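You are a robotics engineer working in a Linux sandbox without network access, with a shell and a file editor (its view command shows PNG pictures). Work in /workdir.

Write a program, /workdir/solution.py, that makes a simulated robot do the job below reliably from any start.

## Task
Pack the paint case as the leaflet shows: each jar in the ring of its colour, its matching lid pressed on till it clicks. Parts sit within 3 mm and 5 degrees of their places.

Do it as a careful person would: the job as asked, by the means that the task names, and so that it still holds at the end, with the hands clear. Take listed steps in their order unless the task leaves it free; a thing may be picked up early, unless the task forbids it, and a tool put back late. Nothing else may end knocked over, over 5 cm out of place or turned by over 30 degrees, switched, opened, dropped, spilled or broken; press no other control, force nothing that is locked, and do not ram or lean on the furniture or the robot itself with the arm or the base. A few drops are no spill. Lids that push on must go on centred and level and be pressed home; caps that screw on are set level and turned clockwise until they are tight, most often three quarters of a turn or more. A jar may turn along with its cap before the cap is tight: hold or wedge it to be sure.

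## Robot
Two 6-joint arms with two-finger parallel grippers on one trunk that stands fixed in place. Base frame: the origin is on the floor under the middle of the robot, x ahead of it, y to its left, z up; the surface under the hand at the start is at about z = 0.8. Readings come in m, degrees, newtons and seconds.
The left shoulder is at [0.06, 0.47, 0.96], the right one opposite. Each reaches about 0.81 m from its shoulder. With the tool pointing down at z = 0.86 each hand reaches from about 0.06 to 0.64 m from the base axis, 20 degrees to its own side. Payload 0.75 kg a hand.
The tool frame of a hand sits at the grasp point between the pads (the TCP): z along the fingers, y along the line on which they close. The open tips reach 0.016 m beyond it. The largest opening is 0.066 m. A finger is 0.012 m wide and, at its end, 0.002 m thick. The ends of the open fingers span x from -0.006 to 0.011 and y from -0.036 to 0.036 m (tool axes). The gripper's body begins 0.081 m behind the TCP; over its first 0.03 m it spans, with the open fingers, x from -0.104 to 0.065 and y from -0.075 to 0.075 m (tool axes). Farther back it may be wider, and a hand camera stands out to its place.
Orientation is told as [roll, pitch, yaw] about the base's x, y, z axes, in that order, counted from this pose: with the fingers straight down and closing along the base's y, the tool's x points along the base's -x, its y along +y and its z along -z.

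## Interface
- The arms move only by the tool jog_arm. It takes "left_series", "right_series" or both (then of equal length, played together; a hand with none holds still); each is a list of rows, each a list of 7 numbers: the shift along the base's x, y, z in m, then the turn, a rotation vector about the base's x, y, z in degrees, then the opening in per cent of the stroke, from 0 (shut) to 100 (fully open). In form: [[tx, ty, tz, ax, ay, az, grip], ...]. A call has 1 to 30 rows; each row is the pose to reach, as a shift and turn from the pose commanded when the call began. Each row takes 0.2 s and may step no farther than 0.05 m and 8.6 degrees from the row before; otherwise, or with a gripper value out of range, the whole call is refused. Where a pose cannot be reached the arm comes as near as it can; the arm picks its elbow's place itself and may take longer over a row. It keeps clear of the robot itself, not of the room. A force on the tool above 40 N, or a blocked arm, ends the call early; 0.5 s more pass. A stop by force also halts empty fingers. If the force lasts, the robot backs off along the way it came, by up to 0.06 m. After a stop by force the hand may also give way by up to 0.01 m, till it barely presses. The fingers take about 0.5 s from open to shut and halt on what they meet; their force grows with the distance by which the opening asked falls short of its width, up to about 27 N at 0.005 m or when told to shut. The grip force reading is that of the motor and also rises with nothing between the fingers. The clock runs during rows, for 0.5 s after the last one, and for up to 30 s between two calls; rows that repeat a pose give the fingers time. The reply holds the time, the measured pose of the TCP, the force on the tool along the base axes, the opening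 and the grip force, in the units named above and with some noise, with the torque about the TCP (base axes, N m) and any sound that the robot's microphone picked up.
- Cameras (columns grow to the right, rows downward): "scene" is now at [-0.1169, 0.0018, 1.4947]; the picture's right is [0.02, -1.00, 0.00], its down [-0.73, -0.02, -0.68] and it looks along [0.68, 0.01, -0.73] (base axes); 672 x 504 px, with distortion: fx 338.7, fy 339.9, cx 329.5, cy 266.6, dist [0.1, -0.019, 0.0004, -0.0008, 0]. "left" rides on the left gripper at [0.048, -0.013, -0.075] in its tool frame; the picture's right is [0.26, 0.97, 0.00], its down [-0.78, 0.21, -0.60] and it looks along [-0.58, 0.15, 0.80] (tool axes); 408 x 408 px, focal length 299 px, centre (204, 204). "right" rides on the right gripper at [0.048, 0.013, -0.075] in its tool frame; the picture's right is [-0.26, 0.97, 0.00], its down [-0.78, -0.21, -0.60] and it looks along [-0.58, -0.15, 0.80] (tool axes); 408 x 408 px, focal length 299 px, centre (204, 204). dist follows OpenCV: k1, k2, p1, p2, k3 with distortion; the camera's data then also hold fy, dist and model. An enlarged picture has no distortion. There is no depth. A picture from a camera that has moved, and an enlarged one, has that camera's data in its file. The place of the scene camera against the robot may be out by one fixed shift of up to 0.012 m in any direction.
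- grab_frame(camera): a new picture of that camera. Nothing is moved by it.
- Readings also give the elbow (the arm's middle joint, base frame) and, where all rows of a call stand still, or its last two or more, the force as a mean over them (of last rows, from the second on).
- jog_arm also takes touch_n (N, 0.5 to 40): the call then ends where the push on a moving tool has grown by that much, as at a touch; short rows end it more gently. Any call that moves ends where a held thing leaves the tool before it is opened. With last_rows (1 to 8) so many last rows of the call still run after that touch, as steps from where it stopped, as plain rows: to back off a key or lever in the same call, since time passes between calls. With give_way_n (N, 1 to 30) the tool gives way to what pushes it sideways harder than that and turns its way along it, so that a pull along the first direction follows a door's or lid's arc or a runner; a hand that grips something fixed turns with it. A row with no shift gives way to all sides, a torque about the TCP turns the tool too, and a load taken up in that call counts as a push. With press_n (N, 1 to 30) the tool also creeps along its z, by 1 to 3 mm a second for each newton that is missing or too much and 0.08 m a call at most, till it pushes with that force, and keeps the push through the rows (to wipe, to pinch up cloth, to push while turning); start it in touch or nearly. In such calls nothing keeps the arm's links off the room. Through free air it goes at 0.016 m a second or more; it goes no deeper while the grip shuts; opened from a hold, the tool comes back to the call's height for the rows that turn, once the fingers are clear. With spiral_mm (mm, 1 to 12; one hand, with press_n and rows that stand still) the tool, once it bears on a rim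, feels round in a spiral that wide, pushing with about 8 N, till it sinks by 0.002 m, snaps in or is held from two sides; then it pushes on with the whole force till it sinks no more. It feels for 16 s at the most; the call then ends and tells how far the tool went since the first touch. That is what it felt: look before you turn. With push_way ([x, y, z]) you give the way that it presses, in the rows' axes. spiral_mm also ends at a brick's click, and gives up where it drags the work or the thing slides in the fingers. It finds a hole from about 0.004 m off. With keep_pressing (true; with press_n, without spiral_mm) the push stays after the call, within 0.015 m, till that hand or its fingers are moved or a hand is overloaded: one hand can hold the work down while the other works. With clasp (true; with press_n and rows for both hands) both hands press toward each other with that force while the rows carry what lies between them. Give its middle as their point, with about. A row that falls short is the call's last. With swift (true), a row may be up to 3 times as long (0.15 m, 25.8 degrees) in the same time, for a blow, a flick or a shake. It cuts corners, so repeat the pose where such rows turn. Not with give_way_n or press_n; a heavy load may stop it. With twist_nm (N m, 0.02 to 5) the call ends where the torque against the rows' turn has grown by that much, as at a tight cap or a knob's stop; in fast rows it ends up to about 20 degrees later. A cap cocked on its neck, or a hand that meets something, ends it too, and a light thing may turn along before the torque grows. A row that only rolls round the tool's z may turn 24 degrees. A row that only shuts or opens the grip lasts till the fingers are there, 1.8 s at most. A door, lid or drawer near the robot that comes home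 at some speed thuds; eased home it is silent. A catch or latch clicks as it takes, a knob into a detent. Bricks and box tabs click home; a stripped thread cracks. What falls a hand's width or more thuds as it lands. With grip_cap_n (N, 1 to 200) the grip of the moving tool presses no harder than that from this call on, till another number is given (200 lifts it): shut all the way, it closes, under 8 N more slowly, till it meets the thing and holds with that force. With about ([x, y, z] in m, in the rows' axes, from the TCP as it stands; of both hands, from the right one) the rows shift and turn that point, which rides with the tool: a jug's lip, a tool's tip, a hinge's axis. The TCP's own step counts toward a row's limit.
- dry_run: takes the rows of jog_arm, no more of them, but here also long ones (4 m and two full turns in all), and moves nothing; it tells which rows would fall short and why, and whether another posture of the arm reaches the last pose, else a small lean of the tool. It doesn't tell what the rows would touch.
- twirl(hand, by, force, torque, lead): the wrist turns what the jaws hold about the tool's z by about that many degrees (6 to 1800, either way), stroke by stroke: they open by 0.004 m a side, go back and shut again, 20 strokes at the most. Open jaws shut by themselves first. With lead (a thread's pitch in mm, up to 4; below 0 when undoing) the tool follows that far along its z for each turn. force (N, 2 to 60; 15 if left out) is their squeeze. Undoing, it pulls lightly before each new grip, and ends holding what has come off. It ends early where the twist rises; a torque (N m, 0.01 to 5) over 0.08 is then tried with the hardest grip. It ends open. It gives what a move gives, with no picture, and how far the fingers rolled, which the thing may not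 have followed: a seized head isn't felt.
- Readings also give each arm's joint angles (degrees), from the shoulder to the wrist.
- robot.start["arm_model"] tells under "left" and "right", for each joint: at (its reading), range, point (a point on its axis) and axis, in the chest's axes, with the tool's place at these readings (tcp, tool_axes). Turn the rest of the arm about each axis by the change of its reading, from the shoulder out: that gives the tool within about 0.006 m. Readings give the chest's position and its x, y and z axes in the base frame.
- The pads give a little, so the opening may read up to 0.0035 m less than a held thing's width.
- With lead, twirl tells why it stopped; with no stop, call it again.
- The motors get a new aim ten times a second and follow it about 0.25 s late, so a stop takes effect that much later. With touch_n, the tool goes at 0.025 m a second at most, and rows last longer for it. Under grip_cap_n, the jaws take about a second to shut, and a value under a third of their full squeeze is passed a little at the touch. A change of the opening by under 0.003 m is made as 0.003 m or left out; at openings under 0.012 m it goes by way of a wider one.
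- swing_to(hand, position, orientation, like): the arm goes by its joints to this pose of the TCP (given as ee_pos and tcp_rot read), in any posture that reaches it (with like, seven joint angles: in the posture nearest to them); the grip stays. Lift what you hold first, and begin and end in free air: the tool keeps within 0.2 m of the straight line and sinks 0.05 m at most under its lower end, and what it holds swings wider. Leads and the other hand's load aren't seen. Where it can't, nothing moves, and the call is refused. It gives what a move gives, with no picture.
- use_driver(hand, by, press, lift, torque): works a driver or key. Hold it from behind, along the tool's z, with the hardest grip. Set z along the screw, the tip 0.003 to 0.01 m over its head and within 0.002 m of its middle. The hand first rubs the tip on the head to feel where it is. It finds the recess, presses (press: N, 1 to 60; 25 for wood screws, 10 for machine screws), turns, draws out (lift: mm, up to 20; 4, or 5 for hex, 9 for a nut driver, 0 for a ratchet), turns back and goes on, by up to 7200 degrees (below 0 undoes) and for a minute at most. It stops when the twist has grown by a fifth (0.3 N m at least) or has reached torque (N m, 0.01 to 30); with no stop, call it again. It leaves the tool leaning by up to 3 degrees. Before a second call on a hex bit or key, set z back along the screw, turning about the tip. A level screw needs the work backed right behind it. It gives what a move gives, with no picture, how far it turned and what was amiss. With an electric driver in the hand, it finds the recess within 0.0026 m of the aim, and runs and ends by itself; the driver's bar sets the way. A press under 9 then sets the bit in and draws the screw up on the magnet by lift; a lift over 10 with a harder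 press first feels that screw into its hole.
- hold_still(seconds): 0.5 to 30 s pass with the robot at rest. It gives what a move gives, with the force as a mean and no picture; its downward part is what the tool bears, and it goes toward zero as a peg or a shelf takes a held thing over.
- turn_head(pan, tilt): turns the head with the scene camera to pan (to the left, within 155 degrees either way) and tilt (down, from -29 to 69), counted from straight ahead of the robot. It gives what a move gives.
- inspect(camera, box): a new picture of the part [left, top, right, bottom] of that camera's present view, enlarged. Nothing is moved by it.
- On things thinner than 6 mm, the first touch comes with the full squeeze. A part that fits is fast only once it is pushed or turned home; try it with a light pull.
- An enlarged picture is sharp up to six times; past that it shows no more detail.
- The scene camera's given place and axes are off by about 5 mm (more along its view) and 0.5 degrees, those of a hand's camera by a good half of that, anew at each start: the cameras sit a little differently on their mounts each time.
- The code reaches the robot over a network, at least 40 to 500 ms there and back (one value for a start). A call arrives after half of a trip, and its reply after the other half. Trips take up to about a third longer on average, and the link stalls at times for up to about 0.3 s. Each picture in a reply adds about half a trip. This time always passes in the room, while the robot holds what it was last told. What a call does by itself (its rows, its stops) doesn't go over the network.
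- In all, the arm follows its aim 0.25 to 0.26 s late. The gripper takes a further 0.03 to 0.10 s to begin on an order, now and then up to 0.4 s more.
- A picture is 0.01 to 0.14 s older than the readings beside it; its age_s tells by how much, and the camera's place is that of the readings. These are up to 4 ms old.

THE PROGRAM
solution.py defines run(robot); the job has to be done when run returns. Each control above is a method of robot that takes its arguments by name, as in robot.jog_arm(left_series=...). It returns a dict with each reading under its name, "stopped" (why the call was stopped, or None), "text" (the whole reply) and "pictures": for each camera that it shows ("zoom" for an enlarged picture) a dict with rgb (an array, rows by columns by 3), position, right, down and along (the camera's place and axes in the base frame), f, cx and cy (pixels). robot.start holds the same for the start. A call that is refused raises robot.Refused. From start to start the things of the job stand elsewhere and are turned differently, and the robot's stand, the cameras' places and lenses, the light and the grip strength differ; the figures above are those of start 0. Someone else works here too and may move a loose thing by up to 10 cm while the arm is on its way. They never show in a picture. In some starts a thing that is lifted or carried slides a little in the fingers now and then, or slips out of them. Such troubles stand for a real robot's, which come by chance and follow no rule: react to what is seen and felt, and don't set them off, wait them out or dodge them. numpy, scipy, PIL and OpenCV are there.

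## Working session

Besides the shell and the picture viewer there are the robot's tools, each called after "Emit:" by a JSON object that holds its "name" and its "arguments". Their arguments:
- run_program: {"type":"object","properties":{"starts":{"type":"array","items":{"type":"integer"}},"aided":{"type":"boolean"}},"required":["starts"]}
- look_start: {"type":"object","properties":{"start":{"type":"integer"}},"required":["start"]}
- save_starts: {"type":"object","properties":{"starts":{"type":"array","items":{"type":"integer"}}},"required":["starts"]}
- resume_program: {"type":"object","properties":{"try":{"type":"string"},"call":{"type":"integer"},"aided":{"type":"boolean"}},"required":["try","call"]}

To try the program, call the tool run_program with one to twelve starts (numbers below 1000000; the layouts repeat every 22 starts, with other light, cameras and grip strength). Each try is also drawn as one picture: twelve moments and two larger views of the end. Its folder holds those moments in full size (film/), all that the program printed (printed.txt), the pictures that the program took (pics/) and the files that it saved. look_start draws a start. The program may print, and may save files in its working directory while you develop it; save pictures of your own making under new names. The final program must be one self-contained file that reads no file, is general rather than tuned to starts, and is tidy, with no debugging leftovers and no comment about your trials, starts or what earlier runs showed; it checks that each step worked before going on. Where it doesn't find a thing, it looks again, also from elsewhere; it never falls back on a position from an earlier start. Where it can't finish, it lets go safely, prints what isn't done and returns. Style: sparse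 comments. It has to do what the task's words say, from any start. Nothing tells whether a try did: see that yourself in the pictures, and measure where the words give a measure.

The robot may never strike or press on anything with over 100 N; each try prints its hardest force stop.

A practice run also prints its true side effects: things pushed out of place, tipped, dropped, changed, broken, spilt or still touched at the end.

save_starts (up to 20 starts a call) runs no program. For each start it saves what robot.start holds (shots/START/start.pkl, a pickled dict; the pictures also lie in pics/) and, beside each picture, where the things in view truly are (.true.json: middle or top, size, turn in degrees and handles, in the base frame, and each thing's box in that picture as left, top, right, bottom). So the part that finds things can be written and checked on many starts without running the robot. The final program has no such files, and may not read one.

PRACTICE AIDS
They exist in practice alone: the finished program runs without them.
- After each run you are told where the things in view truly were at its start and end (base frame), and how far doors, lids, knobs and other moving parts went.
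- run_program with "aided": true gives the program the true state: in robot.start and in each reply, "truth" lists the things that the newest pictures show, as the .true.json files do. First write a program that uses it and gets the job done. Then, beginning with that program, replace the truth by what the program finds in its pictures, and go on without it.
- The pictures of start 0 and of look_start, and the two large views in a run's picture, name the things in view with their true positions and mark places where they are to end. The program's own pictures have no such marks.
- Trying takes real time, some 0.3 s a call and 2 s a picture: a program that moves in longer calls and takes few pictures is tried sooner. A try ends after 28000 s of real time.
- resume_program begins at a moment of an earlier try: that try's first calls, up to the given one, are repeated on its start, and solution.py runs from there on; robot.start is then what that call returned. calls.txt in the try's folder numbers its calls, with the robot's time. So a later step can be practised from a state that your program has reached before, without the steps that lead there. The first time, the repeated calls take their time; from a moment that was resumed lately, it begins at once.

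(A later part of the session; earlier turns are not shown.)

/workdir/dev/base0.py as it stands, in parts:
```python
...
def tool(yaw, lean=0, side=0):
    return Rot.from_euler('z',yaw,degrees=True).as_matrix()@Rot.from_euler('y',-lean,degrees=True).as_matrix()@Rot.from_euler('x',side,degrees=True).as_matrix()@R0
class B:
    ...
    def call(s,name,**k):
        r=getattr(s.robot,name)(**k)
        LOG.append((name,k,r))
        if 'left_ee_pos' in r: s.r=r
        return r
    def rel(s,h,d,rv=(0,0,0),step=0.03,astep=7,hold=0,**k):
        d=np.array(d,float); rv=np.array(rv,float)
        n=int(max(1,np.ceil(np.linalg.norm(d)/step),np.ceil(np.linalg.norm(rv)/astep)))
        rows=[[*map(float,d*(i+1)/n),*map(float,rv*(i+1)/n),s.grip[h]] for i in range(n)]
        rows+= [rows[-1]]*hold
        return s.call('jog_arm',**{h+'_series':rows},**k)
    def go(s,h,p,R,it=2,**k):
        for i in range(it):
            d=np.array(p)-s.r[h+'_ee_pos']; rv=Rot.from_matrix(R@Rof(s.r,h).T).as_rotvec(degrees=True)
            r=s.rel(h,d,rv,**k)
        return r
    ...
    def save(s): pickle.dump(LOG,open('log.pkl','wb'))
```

View /tmp/a.png

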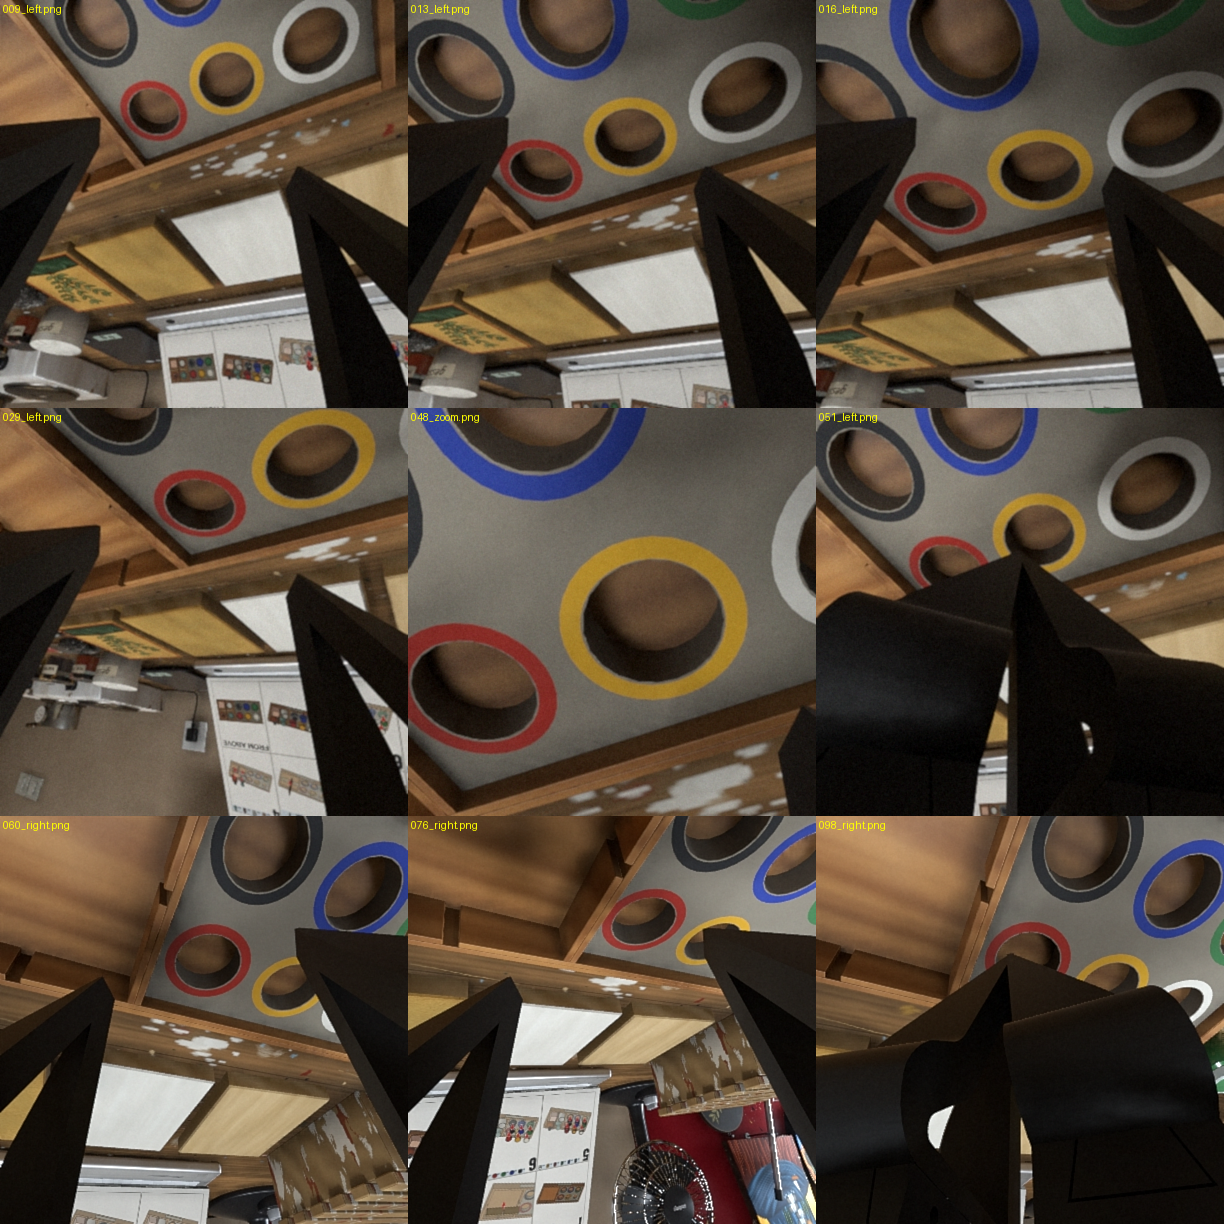

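View /tmp/b.png

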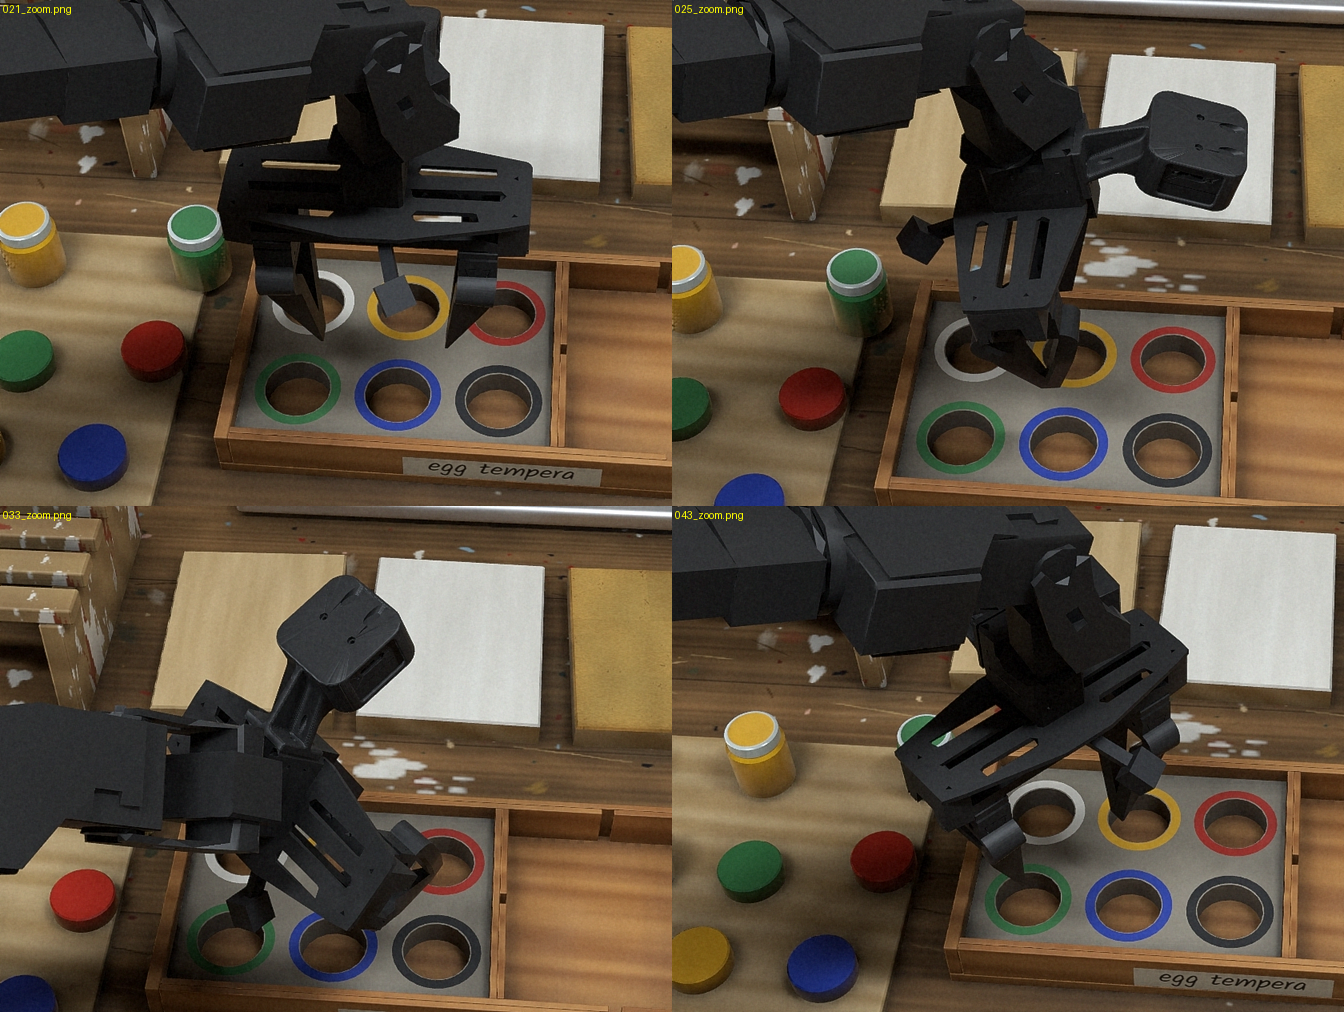

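```bash
cd /workdir/runs/005_start8; python3 -c "
from PIL import Image
a=Image.open('pics/004_zoom.png').resize((1344,1012),Image.BICUBIC).crop((0,100,1344,950)); a.save('/tmp/a.png')
a=Image.open('pics/005_zoom.png').resize((1344,1012),Image.BICUBIC).crop((0,100,1344,950)); a.save('/tmp/b.png')"; cat pics/004_zoom.json; echo; cat pics/005_zoom.json
```

```text
{"position": [-0.1184, 0.0074, 1.4929], "right": [0.0836, -0.9965, 0.0], "down": [-0.7438, -0.0624, -0.6655], "along": [0.6631, 0.0556, -0.7464], "f": 2356.1, "cx": 421.8, "cy": 44.1, "age_s": 0.042}
{"position": [-0.1184, 0.0074, 1.4929], "right": [0.0836, -0.9965, 0.0], "down": [-0.7438, -0.0624, -0.6655], "along": [0.6631, 0.0556, -0.7464], "f": 2342.1, "cx": -25.8, "cy": 14.4, "age_s": 0.042}
```

View /tmp/a.png

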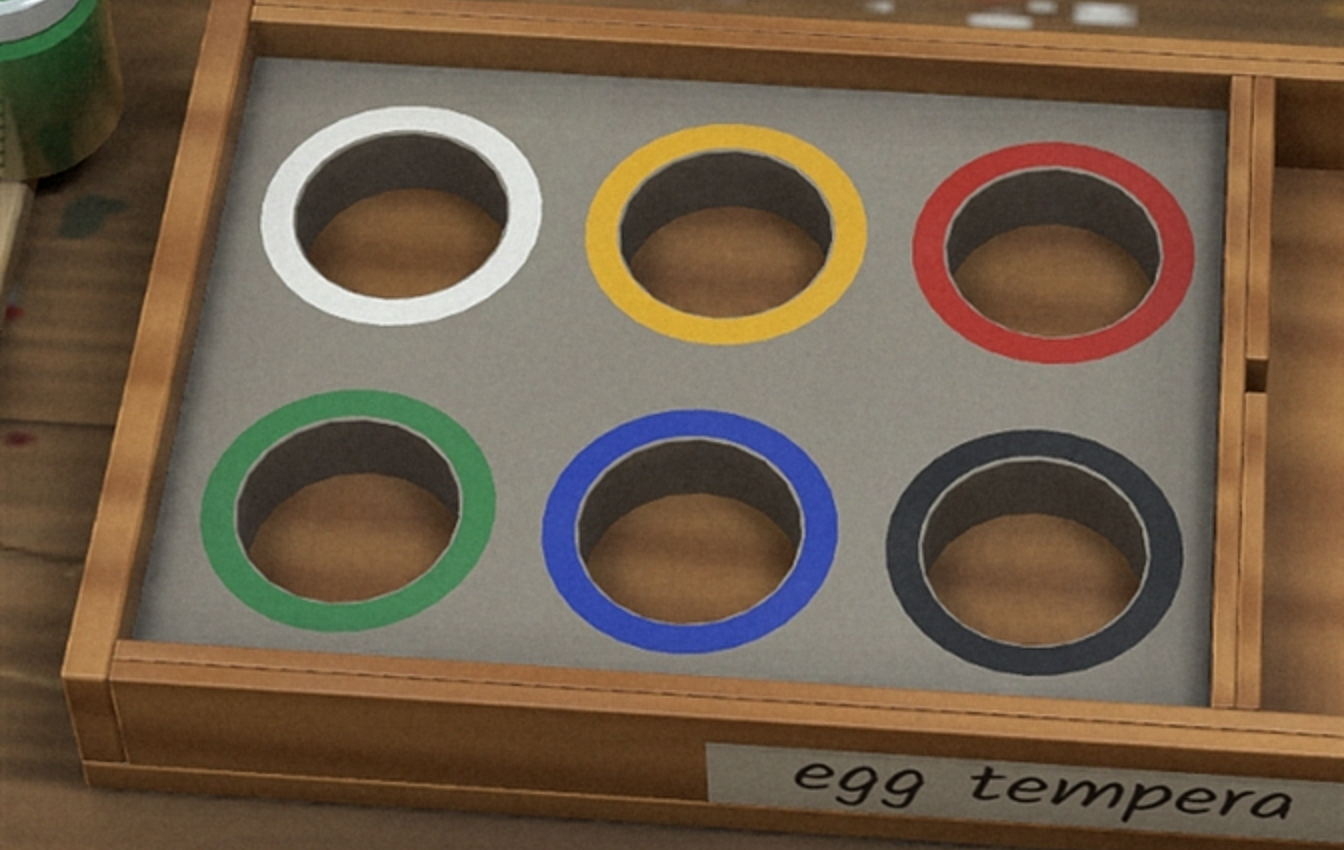

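View /tmp/b.png

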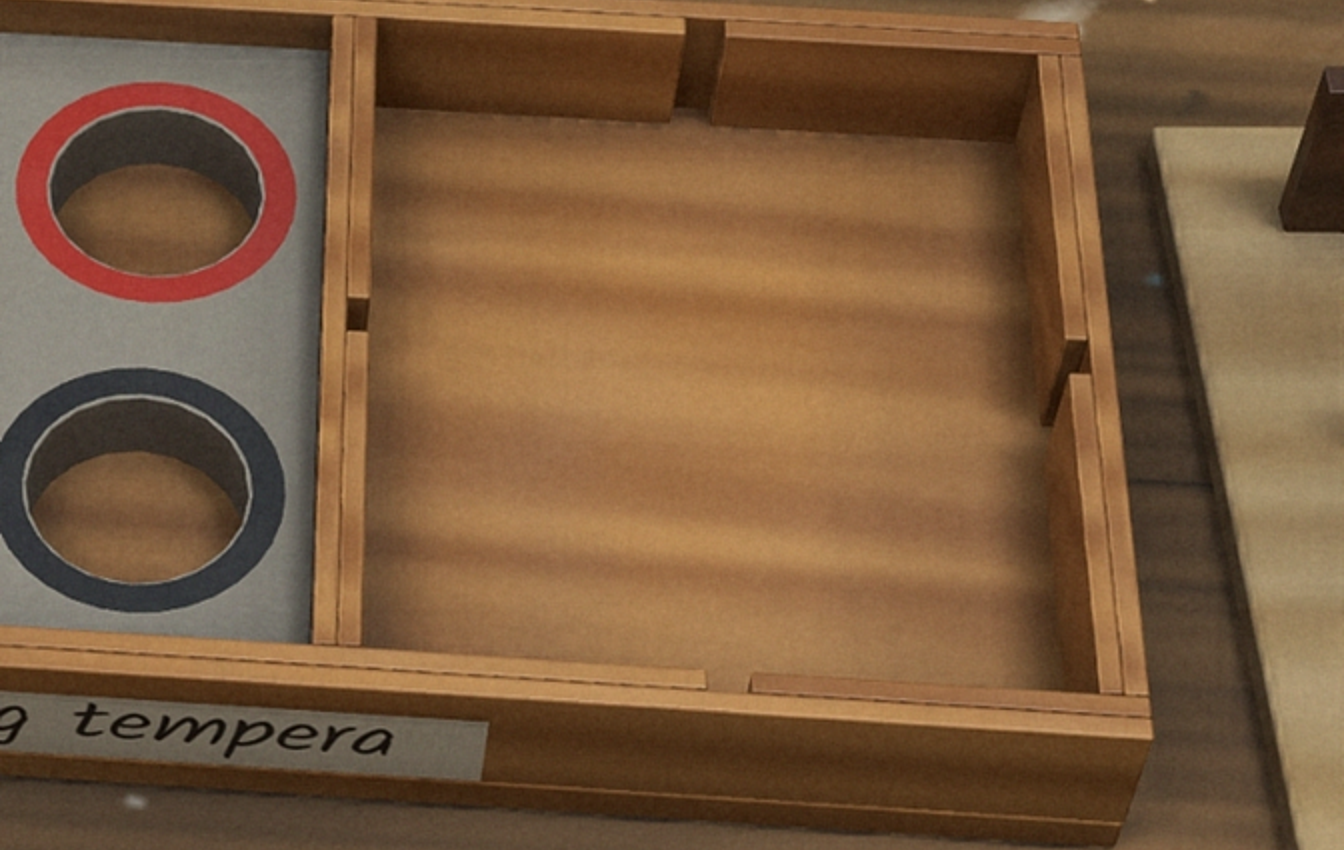

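```bash
cd /workdir; cat > dev/meas1.py <<'E'
import pickle,numpy as np,cv2
from scipy.optimize import least_squares
from scipy.spatial.transform import Rotation as Rot
from scipy.ndimage import map_coordinates,gaussian_filter
L=pickle.load(open('runs/005_start8/log.pkl','rb'))
Z=[r['pictures']['zoom'] for n,k,r in L if n=='inspect']
def cam(p):
    R=np.array([p['right'],p['down'],p['along']]).T; return Rot.from_matrix(R).as_matrix(),np.array(p['position'])
Rc,pc=cam(Z[0])
def proj(p,x,X):
    R=Rot.from_rotvec(x[3:6]).as_matrix()@Rot.from_euler('z',-90,degrees=True).as_matrix()
    W=X@R.T+x[:3]; c=(W-pc)@Rc
    return c[:,:2]/c[:,2:]*p['f']+[p['cx'],p['cy']]
pts=[(0,(62,776),(-.16,-.075,.035)),(0,(86,883),(-.16,-.075,0)),(1,(1078,123),(.16,.075,.035)),(1,(1153,838),(.16,-.075,.035)),(1,(1118,947),(.16,-.075,0))]
def res(x): return np.concatenate([proj(Z[i],x,np.array([X]))[0]-(np.array(u)+.5)/2 for i,u,X in pts]+[x[3:6]*100])
s=least_squares(res,[.38,.01,.8,0,0,0]); print(s.x,np.round(s.fun,1)); x=s.x
def rect(p,x,z,u0,u1,v0,v1,s=5000):
    U,V=np.meshgrid(np.arange(u0,u1,1/s),np.arange(v1,v0,-1/s))
    uv=proj(p,x,np.c_[U.ravel(),V.ravel(),np.full(U.size,z)])-.5
    im=cv2.remap(p['rgb'],uv[:,0].reshape(U.shape).astype('f4'),uv[:,1].reshape(U.shape).astype('f4'),cv2.INTER_CUBIC)
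    for u in np.arange(np.ceil(u0*100),u1*100): 
        k=int(round((u/100-u0)*s)); cv2.line(im,(k,0),(k,8),(0,255,255)); cv2.putText(im,str(int(u*10)),(k-10,20),0,.35,(0,255,255))
    return im
from PIL import Image
Image.fromarray(rect(Z[2],x,.035,-.17,.17,-.085,.085,4000)).save('/tmp/a.png')
# rings
def edges(img,uv,n,k):
    t=np.arange(-k,k+.01,.25); P=uv[:,None]+n[:,None]*t[None,:,None]-.5
    prof=np.stack([map_coordinates(gaussian_filter(img[...,c].astype(float),.7),[P[...,1],P[...,0]],order=1) for c in range(3)],-1)
    g=np.linalg.norm(np.gradient(prof,axis=1),axis=2); g=gaussian_filter(g,(0,2)); return t[g.argmax(1)]
a=np.linspace(0,2*np.pi,60,endpoint=False); cs=np.c_[np.cos(a),np.sin(a),0*a]
def ringpts(g,r): return np.concatenate([cs*r+[g[0]+i*g[1],g[2]+j*g[3],g[4]] for i in(-1,0,1) for j in(-.5,.5)])
g=np.array([-.061,.059,0,.064,.024,.0255]); y=np.r_[x,g]
for k in (8,5,3,2,2):
    uv=proj(Z[0],y,ringpts(y[6:],y[11])); n=proj(Z[0],y,ringpts(y[6:],y[11]+1e-4))-uv; n/=np.linalg.norm(n,axis=1)[:,None]
    if k==8: uv=uv+n*2
    q=uv+n*edges(Z[0]['rgb'],uv,n,k)[:,None]
    f=lambda y: np.r_[((proj(Z[0],y,ringpts(y[6:],y[11]))-q)*n).sum(1),res(y[:6])[:-3]*2,y[8]*1e5]
    s=least_squares(f,y,loss='cauchy',f_scale=.5,x_scale=.001); y=s.x; print(np.round(y,5),np.median(abs(s.fun)))
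np.save('/tmp/y.npy',y)
Image.fromarray(np.vstack([rect(Z[0],y,y[10],-.165,.045,-.07,.07,6000)])).save('/tmp/b.png')
Image.fromarray(np.vstack([rect(Z[1],y,.035,.02,.17,-.08,.08,6000)])).save('/tmp/c.png')
E
python3 dev/meas1.py
```

```text
[ 0.37102629  0.00955566  0.8149548  -0.00256419 -0.00451804  0.00602534] [-0.4 -2.1  0.9  2.2  0.1 -0.9  1.  -0.6 -1.7  1.4 -0.3 -0.5  0.6]
[ 0.37169  0.00953  0.81418 -0.00715 -0.00184  0.00453 -0.06211  0.05837
  0.       0.06437  0.02449  0.02503] 0.2213642041232929
[ 0.37171  0.00954  0.81427 -0.0075  -0.00475  0.00464 -0.06225  0.05825
 -0.       0.06422  0.02442  0.025  ] 0.10400203466135795
[ 0.37171  0.00954  0.81428 -0.00739 -0.0048   0.00471 -0.06226  0.05823
 -0.       0.06422  0.02443  0.02499] 0.059865897824660744
[ 0.37169  0.00954  0.81427 -0.00723 -0.00446  0.00484 -0.06226  0.05823
 -0.       0.06423  0.02445  0.025  ] 0.015530146719098251
[ 0.3717   0.00954  0.81428 -0.00731 -0.00467  0.00477 -0.06226  0.05823
 -0.       0.06422  0.02444  0.025  ] 0.011358838779547993
```

View /tmp/a.png

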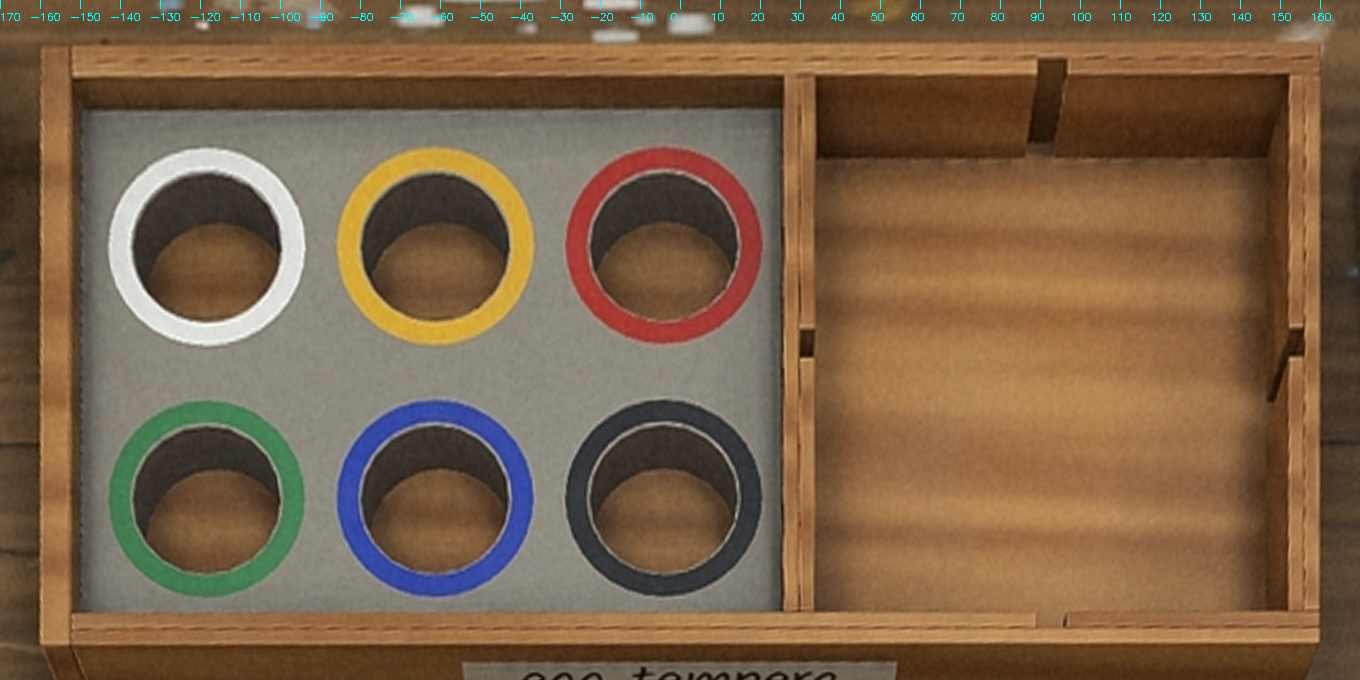

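```bash
cd /workdir; cat > dev/meas2.py <<'E'
import pickle,numpy as np,cv2,sys
from scipy.optimize import least_squares
from scipy.spatial.transform import Rotation as Rot
from scipy.ndimage import map_coordinates,gaussian_filter
np.set_printoptions(precision=2,suppress=True,linewidth=170)
R0=np.diag([-1.,1,-1])
def cam(p):
    R=np.array([p['right'],p['down'],p['along']]).T; return Rot.from_matrix(R).as_matrix(),np.array(p['position'])
a=np.linspace(0,2*np.pi,60,endpoint=False); cs=np.c_[np.cos(a),np.sin(a),0*a]
def rings(r): return np.concatenate([cs*r+[-.062+i*.058,j*.064,.0245] for j in(.5,-.5) for i in(-1,0,1)])
def member(rgb):
    c=rgb.astype(float)+3; s=c.sum(2); r,g,b=c[...,0]/s,c[...,1]/s,c[...,2]/s
    k=lambda x:np.clip(x,0,1)
    return [None,k((g-b-.2)/.08)*k((g-.33)/.03),k((r-.5)/.08)*k((.07-(g-b))/.04),k((g-r-.05)/.1)*k((g-b-.03)/.05),k((b-.42)/.1),None]
def pnp(p,C,yaw):
    Rk=Rot.from_euler('z',yaw,degrees=True).as_matrix(); W=lambda r: rings(r)@Rk.T+C
    Rc,pc=cam(p); img=p['rgb']
    def proj(x,X):
        c=(X-pc-x[:3])@(Rot.from_rotvec(x[3:]).as_matrix()@Rc); return c[:,:2]/c[:,2:]*p['f']+[p['cx'],p['cy']]
    M=member(img); best=(-1,)
    for rz in np.radians([-6,-3,0,3,6]):
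      for dz in (-.008,0,.008):
        x=np.r_[Rc[:,2]*dz,Rc[:,2]*rz]; uv=proj(x,W(.022)).reshape(6,60,2); S=np.zeros((101,101))
        for i in (1,2,3,4):
            m=np.pad(M[i],200)
            for u,v in np.round(uv[i,::2]).astype(int):
                if -140<u<540 and -140<v<540: S+=m[v+150:v+251,u+150:u+251]
        if S.max()>best[0]: j=np.unravel_index(S.argmax(),S.shape); best=(S.max(),x,np.array([j[1]-50,j[0]-50]))
    _,x,sh=best; tgt=proj(x,W(.022))+sh; ok=(abs(tgt-204)<204).all(1)
    x=least_squares(lambda y:np.r_[(proj(y,W(.022))-tgt)[ok].ravel(),(y-x)[:3]*2e4],x,x_scale=.01).x
    sm=[gaussian_filter(img[...,c].astype(float),.8) for c in range(3)]
    for k in (5,4,3,3,2,2,2):
        uv=proj(x,W(.025)); n=proj(x,W(.0251))-uv; tg=proj(x,W(.025)+np.tile(np.c_[-cs[:,1],cs[:,0],0*a],(6,1))@Rk.T*1e-4)-uv
        nn=np.c_[-tg[:,1],tg[:,0]]; nn*=np.sign((nn*n).sum(1))[:,None]; n=nn/np.linalg.norm(nn,axis=1)[:,None]
        t=np.arange(-k-1,k+1.01,.25); P=uv[:,None]+n[:,None]*t[None,:,None]-.5
        prof=np.stack([map_coordinates(s,[P[...,1],P[...,0]],order=1) for s in sm],-1)
        g=gaussian_filter(np.linalg.norm(np.gradient(prof,axis=1),axis=2),(0,2))
        j=g.argmax(1); ok=(abs(uv-204)<198).all(1)&(abs(t[j])<k)&(g.max(1)>1.5)&(prof[:,-1].sum(1)>110)
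        q=uv+n*t[j][:,None]
        s=least_squares(lambda y:((proj(y,W(.025))-q)*n).sum(1)[ok],x,loss='cauchy',f_scale=.3*k/2,x_scale=.01); x=s.x
    return Rot.from_rotvec(x[3:]).as_matrix()@Rc,pc+x[:3],ok.sum(),np.median(abs(s.fun))
if __name__=='__main__':
  L=pickle.load(open(sys.argv[1]+'/log.pkl','rb')); T=[t for t in L[0][2]['truth'] if 'case' in t['name']][0]
  last=None; out=[]
  for n,k,r in L:
    if 'left_ee_pos' in r: last=r
    if n=='grab_frame' and k['camera']!='scene':
        h=k['camera']; p=r['pictures'][h]; Rc,pc=cam(p)
        R,pp,N,m=pnp(p,np.array([*T['centre'][:2],.8]),T['yaw'])
        tcp=np.array(last[h+'_ee_pos']); loc=Rc.T@(tcp-pc); Rt=Rot.from_euler('xyz',last[h+'_tcp_rot'],degrees=True).as_matrix()@R0
        e=Rot.from_matrix(R@Rc.T).as_rotvec(degrees=True)
        print(h[0],np.array(last[h+'_joint angles']),'dtcp',(pp+R@loc-tcp)*1e3,'rot',e,'tool',Rt.T@e,N,round(m,2))
        out.append((h,last[h+'_joint angles'],Rc,pc,R,pp,tcp,Rt,N,m,last[h+'_wrist_force'],last[h+'_torque']))
  pickle.dump(out,open(sys.argv[1]+'/pnp.pkl','wb'))
E
python3 dev/meas2.py runs/005_start8; python3 -c "
import pickle
L=pickle.load(open('runs/005_start8/log.pkl','rb'))
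print([ (n,list(r.keys()),list(r['pictures'])) for n,k,r in L if n=='grab_frame'][0]); print([ (n,list(r['pictures'])) for n,k,r in L if n=='jog_arm'][0])"
```

```text
l [51.4 24.   0.  76.3 -1.9 69.6 11.9] dtcp [ 1.17 -1.   -0.5 ] rot [-0.62 -0.86 -0.26] tool [-0.03 -1.06  0.28] 224 0.24
l [51.4 27.1  0.  83.7 -2.4 59.5 12.3] dtcp [ 0.57 -1.64 -0.51] rot [-0.53 -0.96 -0.53] tool [-0.12 -1.08  0.56] 254 0.24
l [51.4 29.2  0.  85.7 -2.3 55.3 12.6] dtcp [ 1.01 -1.73 -0.72] rot [-0.51 -1.07 -0.55] tool [-0.19 -1.15  0.6 ] 219 0.25
l [53.4 29.8  0.  77.9  0.2 72.5 53.6] dtcp [-1.1  -1.39 -0.7 ] rot [-0.47 -1.14 -0.31] tool [ 0.47 -1.14  0.31] 289 0.24
l [ 48.   29.5   0.   79.9   7.4  64.  -44.7] dtcp [ 2.18 -2.16 -0.74] rot [-0.29 -0.94 -0.28] tool [-0.88 -0.29  0.43] 246 0.25
l [54.7 21.7  0.  96.8 -9.9 32.4 16.7] dtcp [-0.41 -2.64  0.21] rot [-0.55 -1.04 -0.48] tool [-0.06 -1.13  0.58] 144 0.21
l [ 55.4  18.5   0.  109.5 -43.2  10.1  49.2] dtcp [-3.57 -3.37  0.49] rot [-0.52 -0.84 -0.86] tool [ 0.44 -0.96  0.78] 97 0.19
l [51.1 24.8  0.  85.9  0.1 69.2  6.1] dtcp [ 1.12 -1.38 -0.28] rot [-0.27 -0.79 -0.36] tool [-0.36 -0.75  0.36] 306 0.25
l [51.3 26.2  0.  85.1  0.1 69.2 96.4] dtcp [-0.96 -3.02 -0.06] rot [-0.19 -0.64 -0.37] tool [ 0.59 -0.32  0.37] 199 0.23
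l [51.1 26.9  0.  82.6 -1.9 60.3 11.8] dtcp [ 0.9  -1.42 -0.53] rot [-0.56 -1.02 -0.41] tool [-0.15 -1.14  0.45] 247 0.24
l [51.1 27.1  0.  82.6 -2.  60.3 12. ] dtcp [ 0.95 -1.63 -0.36] rot [-0.53 -0.9  -0.5 ] tool [-0.08 -1.02  0.53] 218 0.25
r [56.2 36.7  0.  54.9 -2.8 78.9 16.4] dtcp [-0.12  0.45  2.39] rot [ 2.19  2.02 -1.72] tool [-2.63  0.14  2.21] 246 0.24
r [56.2 38.5  0.  63.3 -3.1 68.5 17. ] dtcp [0.07 0.23 2.56] rot [ 2.03  1.92 -2.16] tool [-2.36  0.17  2.62] 184 0.25
r [56.2 40.1  0.  66.5 -3.1 63.9 17.2] dtcp [0.61 0.14 2.31] rot [ 2.    1.85 -2.39] tool [-2.27  0.13  2.83] 164 0.24
r [57.9 43.   0.  54.9  0.  82.1 57.9] dtcp [0.85 1.15 2.93] rot [ 1.89  1.73 -2.1 ] tool [-1.89  1.74  2.1 ] 161 0.22
r [ 52.8  40.6   0.   60.1   6.5  71.7 -38.8] dtcp [0.37 0.06 3.71] rot [ 1.97  2.24 -2.16] tool [-1.84 -1.98  2.5 ] 341 0.23
r [ 55.8  22.9   0.   95.  -11.1  32.9  18.3] dtcp [ 1.91 -2.54  1.6 ] rot [ 2.25  1.86 -2.58] tool [-1.21 -0.24  3.7 ] 168 0.23
r [ 56.3  19.6   0.  107.6 -44.8  11.4  51.9] dtcp [ 2.56 -5.4   1.65] rot [ 2.1   1.99 -2.81] tool [-0.04 -0.08  4.03] 170 0.04
r [59.6 50.7  0.  40.   0.1 89.5 14.2] dtcp [-0.04  1.33  2.86] rot [ 1.74  2.07 -1.88] tool [-2.7   0.21  1.87] 290 0.22
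r [ 59.6  51.9   0.   40.3  -0.2  88.8 104.7] dtcp [2.12 1.86 2.39] rot [ 0.79  1.87 -2.12] tool [0.78 1.91 2.08] 142 0.25
r [55.7 38.6  0.  62.9 -2.5 69.1 16.2] dtcp [0.12 0.28 2.73] rot [ 2.08  1.94 -2.16] tool [-2.43  0.13  2.61] 177 0.24
r [55.7 38.3  0.  63.5 -2.6 68.6 16.3] dtcp [0.73 0.24 2.29] rot [ 2.16  2.08 -2.21] tool [-2.56  0.19  2.7 ] 186 0.24
('grab_frame', ['stopped', 'text', 'taken', 'truth', 'pictures'], ['left'])
('jog_arm', [])
```

```bash
cd /workdir; cat > dev/kin0.py <<'E'
import numpy as np
from scipy.spatial.transform import Rotation as Rot
def rz(a): c,s=np.cos(a),np.sin(a); return np.array([[c,-s,0],[s,c,0],[0,0,1]])
def ry(a): c,s=np.cos(a),np.sin(a); return np.array([[c,0,s],[0,1,0],[-s,0,c]])
def fk(h,q,L=0.1997):
    s=-1 if h=='left' else 1
    p=np.array([.06,-.47*s,.96]); R=rz(s*q[0])@ry(q[1]); p=p+R@[.06,0,.3]; R=R@ry(q[2]); p=p+R@[0,0,.3]
    R=R@rz(s*q[3])@ry(q[4]); p=p+R@[0,0,L]; return R@rz(s*q[5]),p
def q6(j): return np.radians(np.delete(j,2))
def jac(h,q):
    R,p=fk(h,q); J=np.zeros((6,6))
    for i in range(6):
        R2,p2=fk(h,q+np.eye(6)[i]*1e-6); J[:3,i]=(p2-p)/1e-6; J[3:,i]=Rot.from_matrix(R2@R.T).as_rotvec()/1e-6
    return J
def ik(h,R,p,q):
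    for i in range(20):
        R2,p2=fk(h,q); q=q+np.linalg.solve(jac(h,q),np.r_[p-p2,Rot.from_matrix(R@R2.T).as_rotvec()])
    return q
E
cat > dev/meas3.py <<'E'
import pickle,sys; sys.path.insert(0,'dev')
from kin0 import *
from scipy.optimize import least_squares
np.set_printoptions(precision=2,suppress=True,linewidth=170)
D=pickle.load(open(sys.argv[1]+'/pnp.pkl','rb'))
for h in ('left','right'):
    S=[d for d in D if d[0]==h and d[8]>90 and d[9]<.4]
    print('fk err',np.array([fk(h,q6(d[1]))[1]-d[6] for d in S]).mean(0)*1e3)
    Q=[ik(h,d[7],d[6],q6(d[1])) for d in S]
    print('mount',np.mean([d[7].T@(d[3]-d[6]) for d in S],0)*1e3, np.mean([Rot.from_matrix(d[7].T@d[2]).as_rotvec(degrees=True) for d in S],0))
    def res(x,pr=True):
        o=[]
        for d,q in zip(S,Q):
            R,p=fk(h,q+x[:6]); R_,p_=fk(h,q); loc=d[2].T@(d[6]-d[3])
            Rc=R@Rot.from_rotvec(x[9:12]).as_matrix()@R_.T@d[2]; pc=p+R@(R_.T@(d[3]-p_)+x[6:9])+x[12:15]
            o.append(np.r_[((pc+Rc@loc)-(d[5]+d[4]@loc))*1e3,Rot.from_matrix(Rc@d[4].T).as_rotvec(degrees=True)])
        o=np.array(o)
        return np.r_[(o/[.3,.3,.3,.1,.1,.1]).ravel(),x[:6]/.05,x[6:9]/.003,x[9:12]/.005,x[12:15]/B] if pr else o
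    for B in (.0005,.01):
        s=least_squares(res,np.zeros(15),x_scale=.01); x=s.x
        print(h,'dq',np.degrees(x[:6]),'mount',x[6:9]*1e3,np.degrees(x[9:12]),'base',x[12:]*1e3,'rms',res(x,False).std(0))
    if len(sys.argv)>2: print(res(x,False))
E
python3 dev/meas3.py runs/005_start8 1
cat dev/base0.py > solution.py; cat >> solution.py <<'E'
def run(robot):
    b=B(robot)
    try:
        h='left'
        b.go('right',[0.33,-0.4,1.1],tool(0),it=1)
        b.go(h,[0.38,0.08,0.95],tool(-40,10),it=1)
        b.rel(h,[0,0,-0.03])
        for t in (0.5,0.5,1,2,4,8): b.call('hold_still',seconds=t)
        for ax in ([0,0,1],[0.766,0.643,0],[0.643,-0.766,0]):
            for sg,n in ((1,8),(-1,12),(1,4)):
                for i in range(n): b.rel(h,np.array(ax)*sg*(0.002 if ax[2] or ax[1]<0 else 0.001))
        for ax in ([0,0,1],[0.766,0.643,0],[0.643,-0.766,0]):
            for sg,n in ((1,4),(-1,6),(1,2)):
                for i in range(n): b.rel(h,[0,0,0],np.array(ax)*sg*0.5)
        for t in (0.5,0.5,1,2,4,8): b.call('hold_still',seconds=t)
    finally: b.save()
E
```

```text
fk err [ 0.15 -0.33 -0.12]
mount [ 49.61 -12.51 -73.78] [-31.15 -23.95  72.42]
left dq [ 0.31  0.14 -0.1  -0.47 -0.88  0.06] mount [1.26 1.52 0.12] [-0.06 -0.14 -0.  ] base [-0.67  0.05 -0.04] rms [0.42 0.28 0.3  0.11 0.19 0.07]
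left dq [ 0.04  0.98 -0.95 -0.47 -0.85 -0.2 ] mount [ 1.07  1.72 -0.89] [ 0.   -0.15 -0.  ] base [-4.77  1.18  1.6 ] rms [0.39 0.31 0.3  0.11 0.16 0.07]
[[-0.31 -0.63  0.37  0.19 -0.15 -0.08]
 [ 0.07  0.04  0.16  0.07 -0.03  0.1 ]
 [-0.52  0.18  0.22  0.04  0.09  0.09]
 [ 0.48 -0.38 -0.25  0.07  0.13 -0.06]
 [ 0.19  0.27 -0.15 -0.16  0.   -0.01]
 [-0.    0.36  0.41  0.04  0.11 -0.08]
 [ 0.89  0.38 -0.03  0.02  0.28 -0.06]
 [ 0.08 -0.31 -0.29 -0.21 -0.18 -0.04]
 [-0.35  0.14 -0.64 -0.08 -0.33 -0.04]
 [-0.23 -0.14  0.2   0.12  0.02 -0.01]
 [-0.29  0.08  0.    0.07 -0.1   0.09]]
fk err [ 0.13  0.23 -0.29]
mount [ 49.58  12.77 -75.53] [-25.7  -33.34 100.79]
right dq [-0.94  0.06  0.09  2.58 -0.25  0.81] mount [ 0.53  0.85 -2.81] [-0.23 -0.44 -0.  ] base [0.36 0.13 0.49] rms [0.31 0.3  0.24 0.17 0.08 0.1 ]
right dq [-0.93 -0.03  0.44  2.63 -0.46  0.8 ] mount [ 0.78  0.96 -1.15] [-0.2 -0.5 -0. ] base [0.99 0.38 3.08] rms [0.29 0.28 0.21 0.16 0.08 0.11]
[[ 0.17  0.47 -0.03 -0.11 -0.03 -0.05]
 [ 0.12  0.06 -0.18  0.02  0.01 -0.07]
 [-0.29 -0.14  0.14  0.03  0.04 -0.04]
 [-0.09  0.42 -0.1  -0.27 -0.06 -0.02]
 [ 0.13 -0.18  0.05  0.12  0.1  -0.09]
 [-0.34 -0.24  0.27 -0.12  0.09 -0.11]
 [ 0.5   0.1  -0.4  -0.03  0.08  0.11]
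 [ 0.33 -0.11 -0.    0.13 -0.04  0.07]
 [-0.1  -0.54  0.32  0.36 -0.15  0.27]
 [ 0.09  0.07 -0.25 -0.02 -0.01 -0.07]
 [-0.52  0.08  0.18 -0.09 -0.15 -0.03]]
```

Emit:
{"name": "run_program", "arguments": {"starts": [8], "aided": true}}

```text
start 8: the program ran to its end; ended at 137 s after 123 calls; force stops 0; side effects: none; picture: runs/006_start8/film.png
truly, at the start (base frame, m): beech paint case middle [0.38, 0.01, 0.817], turned -90.0 degrees; white pigment jar middle [0.357, 0.364, 0.831], turned 26.0 degrees; yellow pigment jar middle [0.44, 0.312, 0.831], turned -90.0 degrees; red pigment jar middle [0.427, 0.456, 0.831], turned -89.0 degrees; green pigment jar middle [0.445, 0.206, 0.831], turned -70.0 degrees; blue pigment jar middle [0.37, 0.456, 0.831], turned -90.0 degrees; black pigment jar middle [0.427, 0.399, 0.831], turned -92.0 degrees; pale divider middle [0.388, -0.262, 0.828], turned -86.0 degrees; dark divider middle [0.438, -0.259, 0.828], turned -86.0 degrees; teal stone muller middle [0.458, -0.401, 0.844], turned 155.0 degrees; brown binder bottle middle [0.321, -0.235, 0.851], turned 92.0 degrees; white mixing cup middle [0.276, -0.381, 0.836], turned 82.0 degrees; pink brush soap middle [0.311, -0.303, 0.837], turned -86.0 degrees; white jar lid middle [0.306, 0.482, 0.814], turned -165.0 degrees; yellow jar lid middle [0.3, 0.312, 0.814], turned -90.0 degrees; red jar lid middle [0.376, 0.222, 0.814], turned -167.0 degrees
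truly, at the end (base frame, m): beech paint case middle [0.38, 0.01, 0.817], turned -90.0 degrees; white pigment jar middle [0.357, 0.364, 0.831], turned 26.0 degrees; yellow pigment jar middle [0.44, 0.312, 0.831], turned -90.0 degrees; red pigment jar middle [0.427, 0.456, 0.831], turned -89.0 degrees; green pigment jar middle [0.445, 0.206, 0.831], turned -70.0 degrees; blue pigment jar middle [0.37, 0.456, 0.831], turned -90.0 degrees; black pigment jar middle [0.427, 0.399, 0.831], turned -92.0 degrees; pale divider middle [0.388, -0.262, 0.828], turned -86.0 degrees; dark divider middle [0.438, -0.259, 0.828], turned -86.0 degrees; teal stone muller middle [0.458, -0.401, 0.844], turned 155.0 degrees; brown binder bottle middle [0.321, -0.235, 0.851], turned 92.0 degrees; white mixing cup middle [0.276, -0.381, 0.836], turned 82.0 degrees; pink brush soap middle [0.311, -0.303, 0.837], turned -86.0 degrees; white jar lid middle [0.306, 0.482, 0.814], turned -165.0 degrees; yellow jar lid middle [0.3, 0.312, 0.814], turned -90.0 degrees; red jar lid middle [0.376, 0.222, 0.814], turned -167.0 degrees
```

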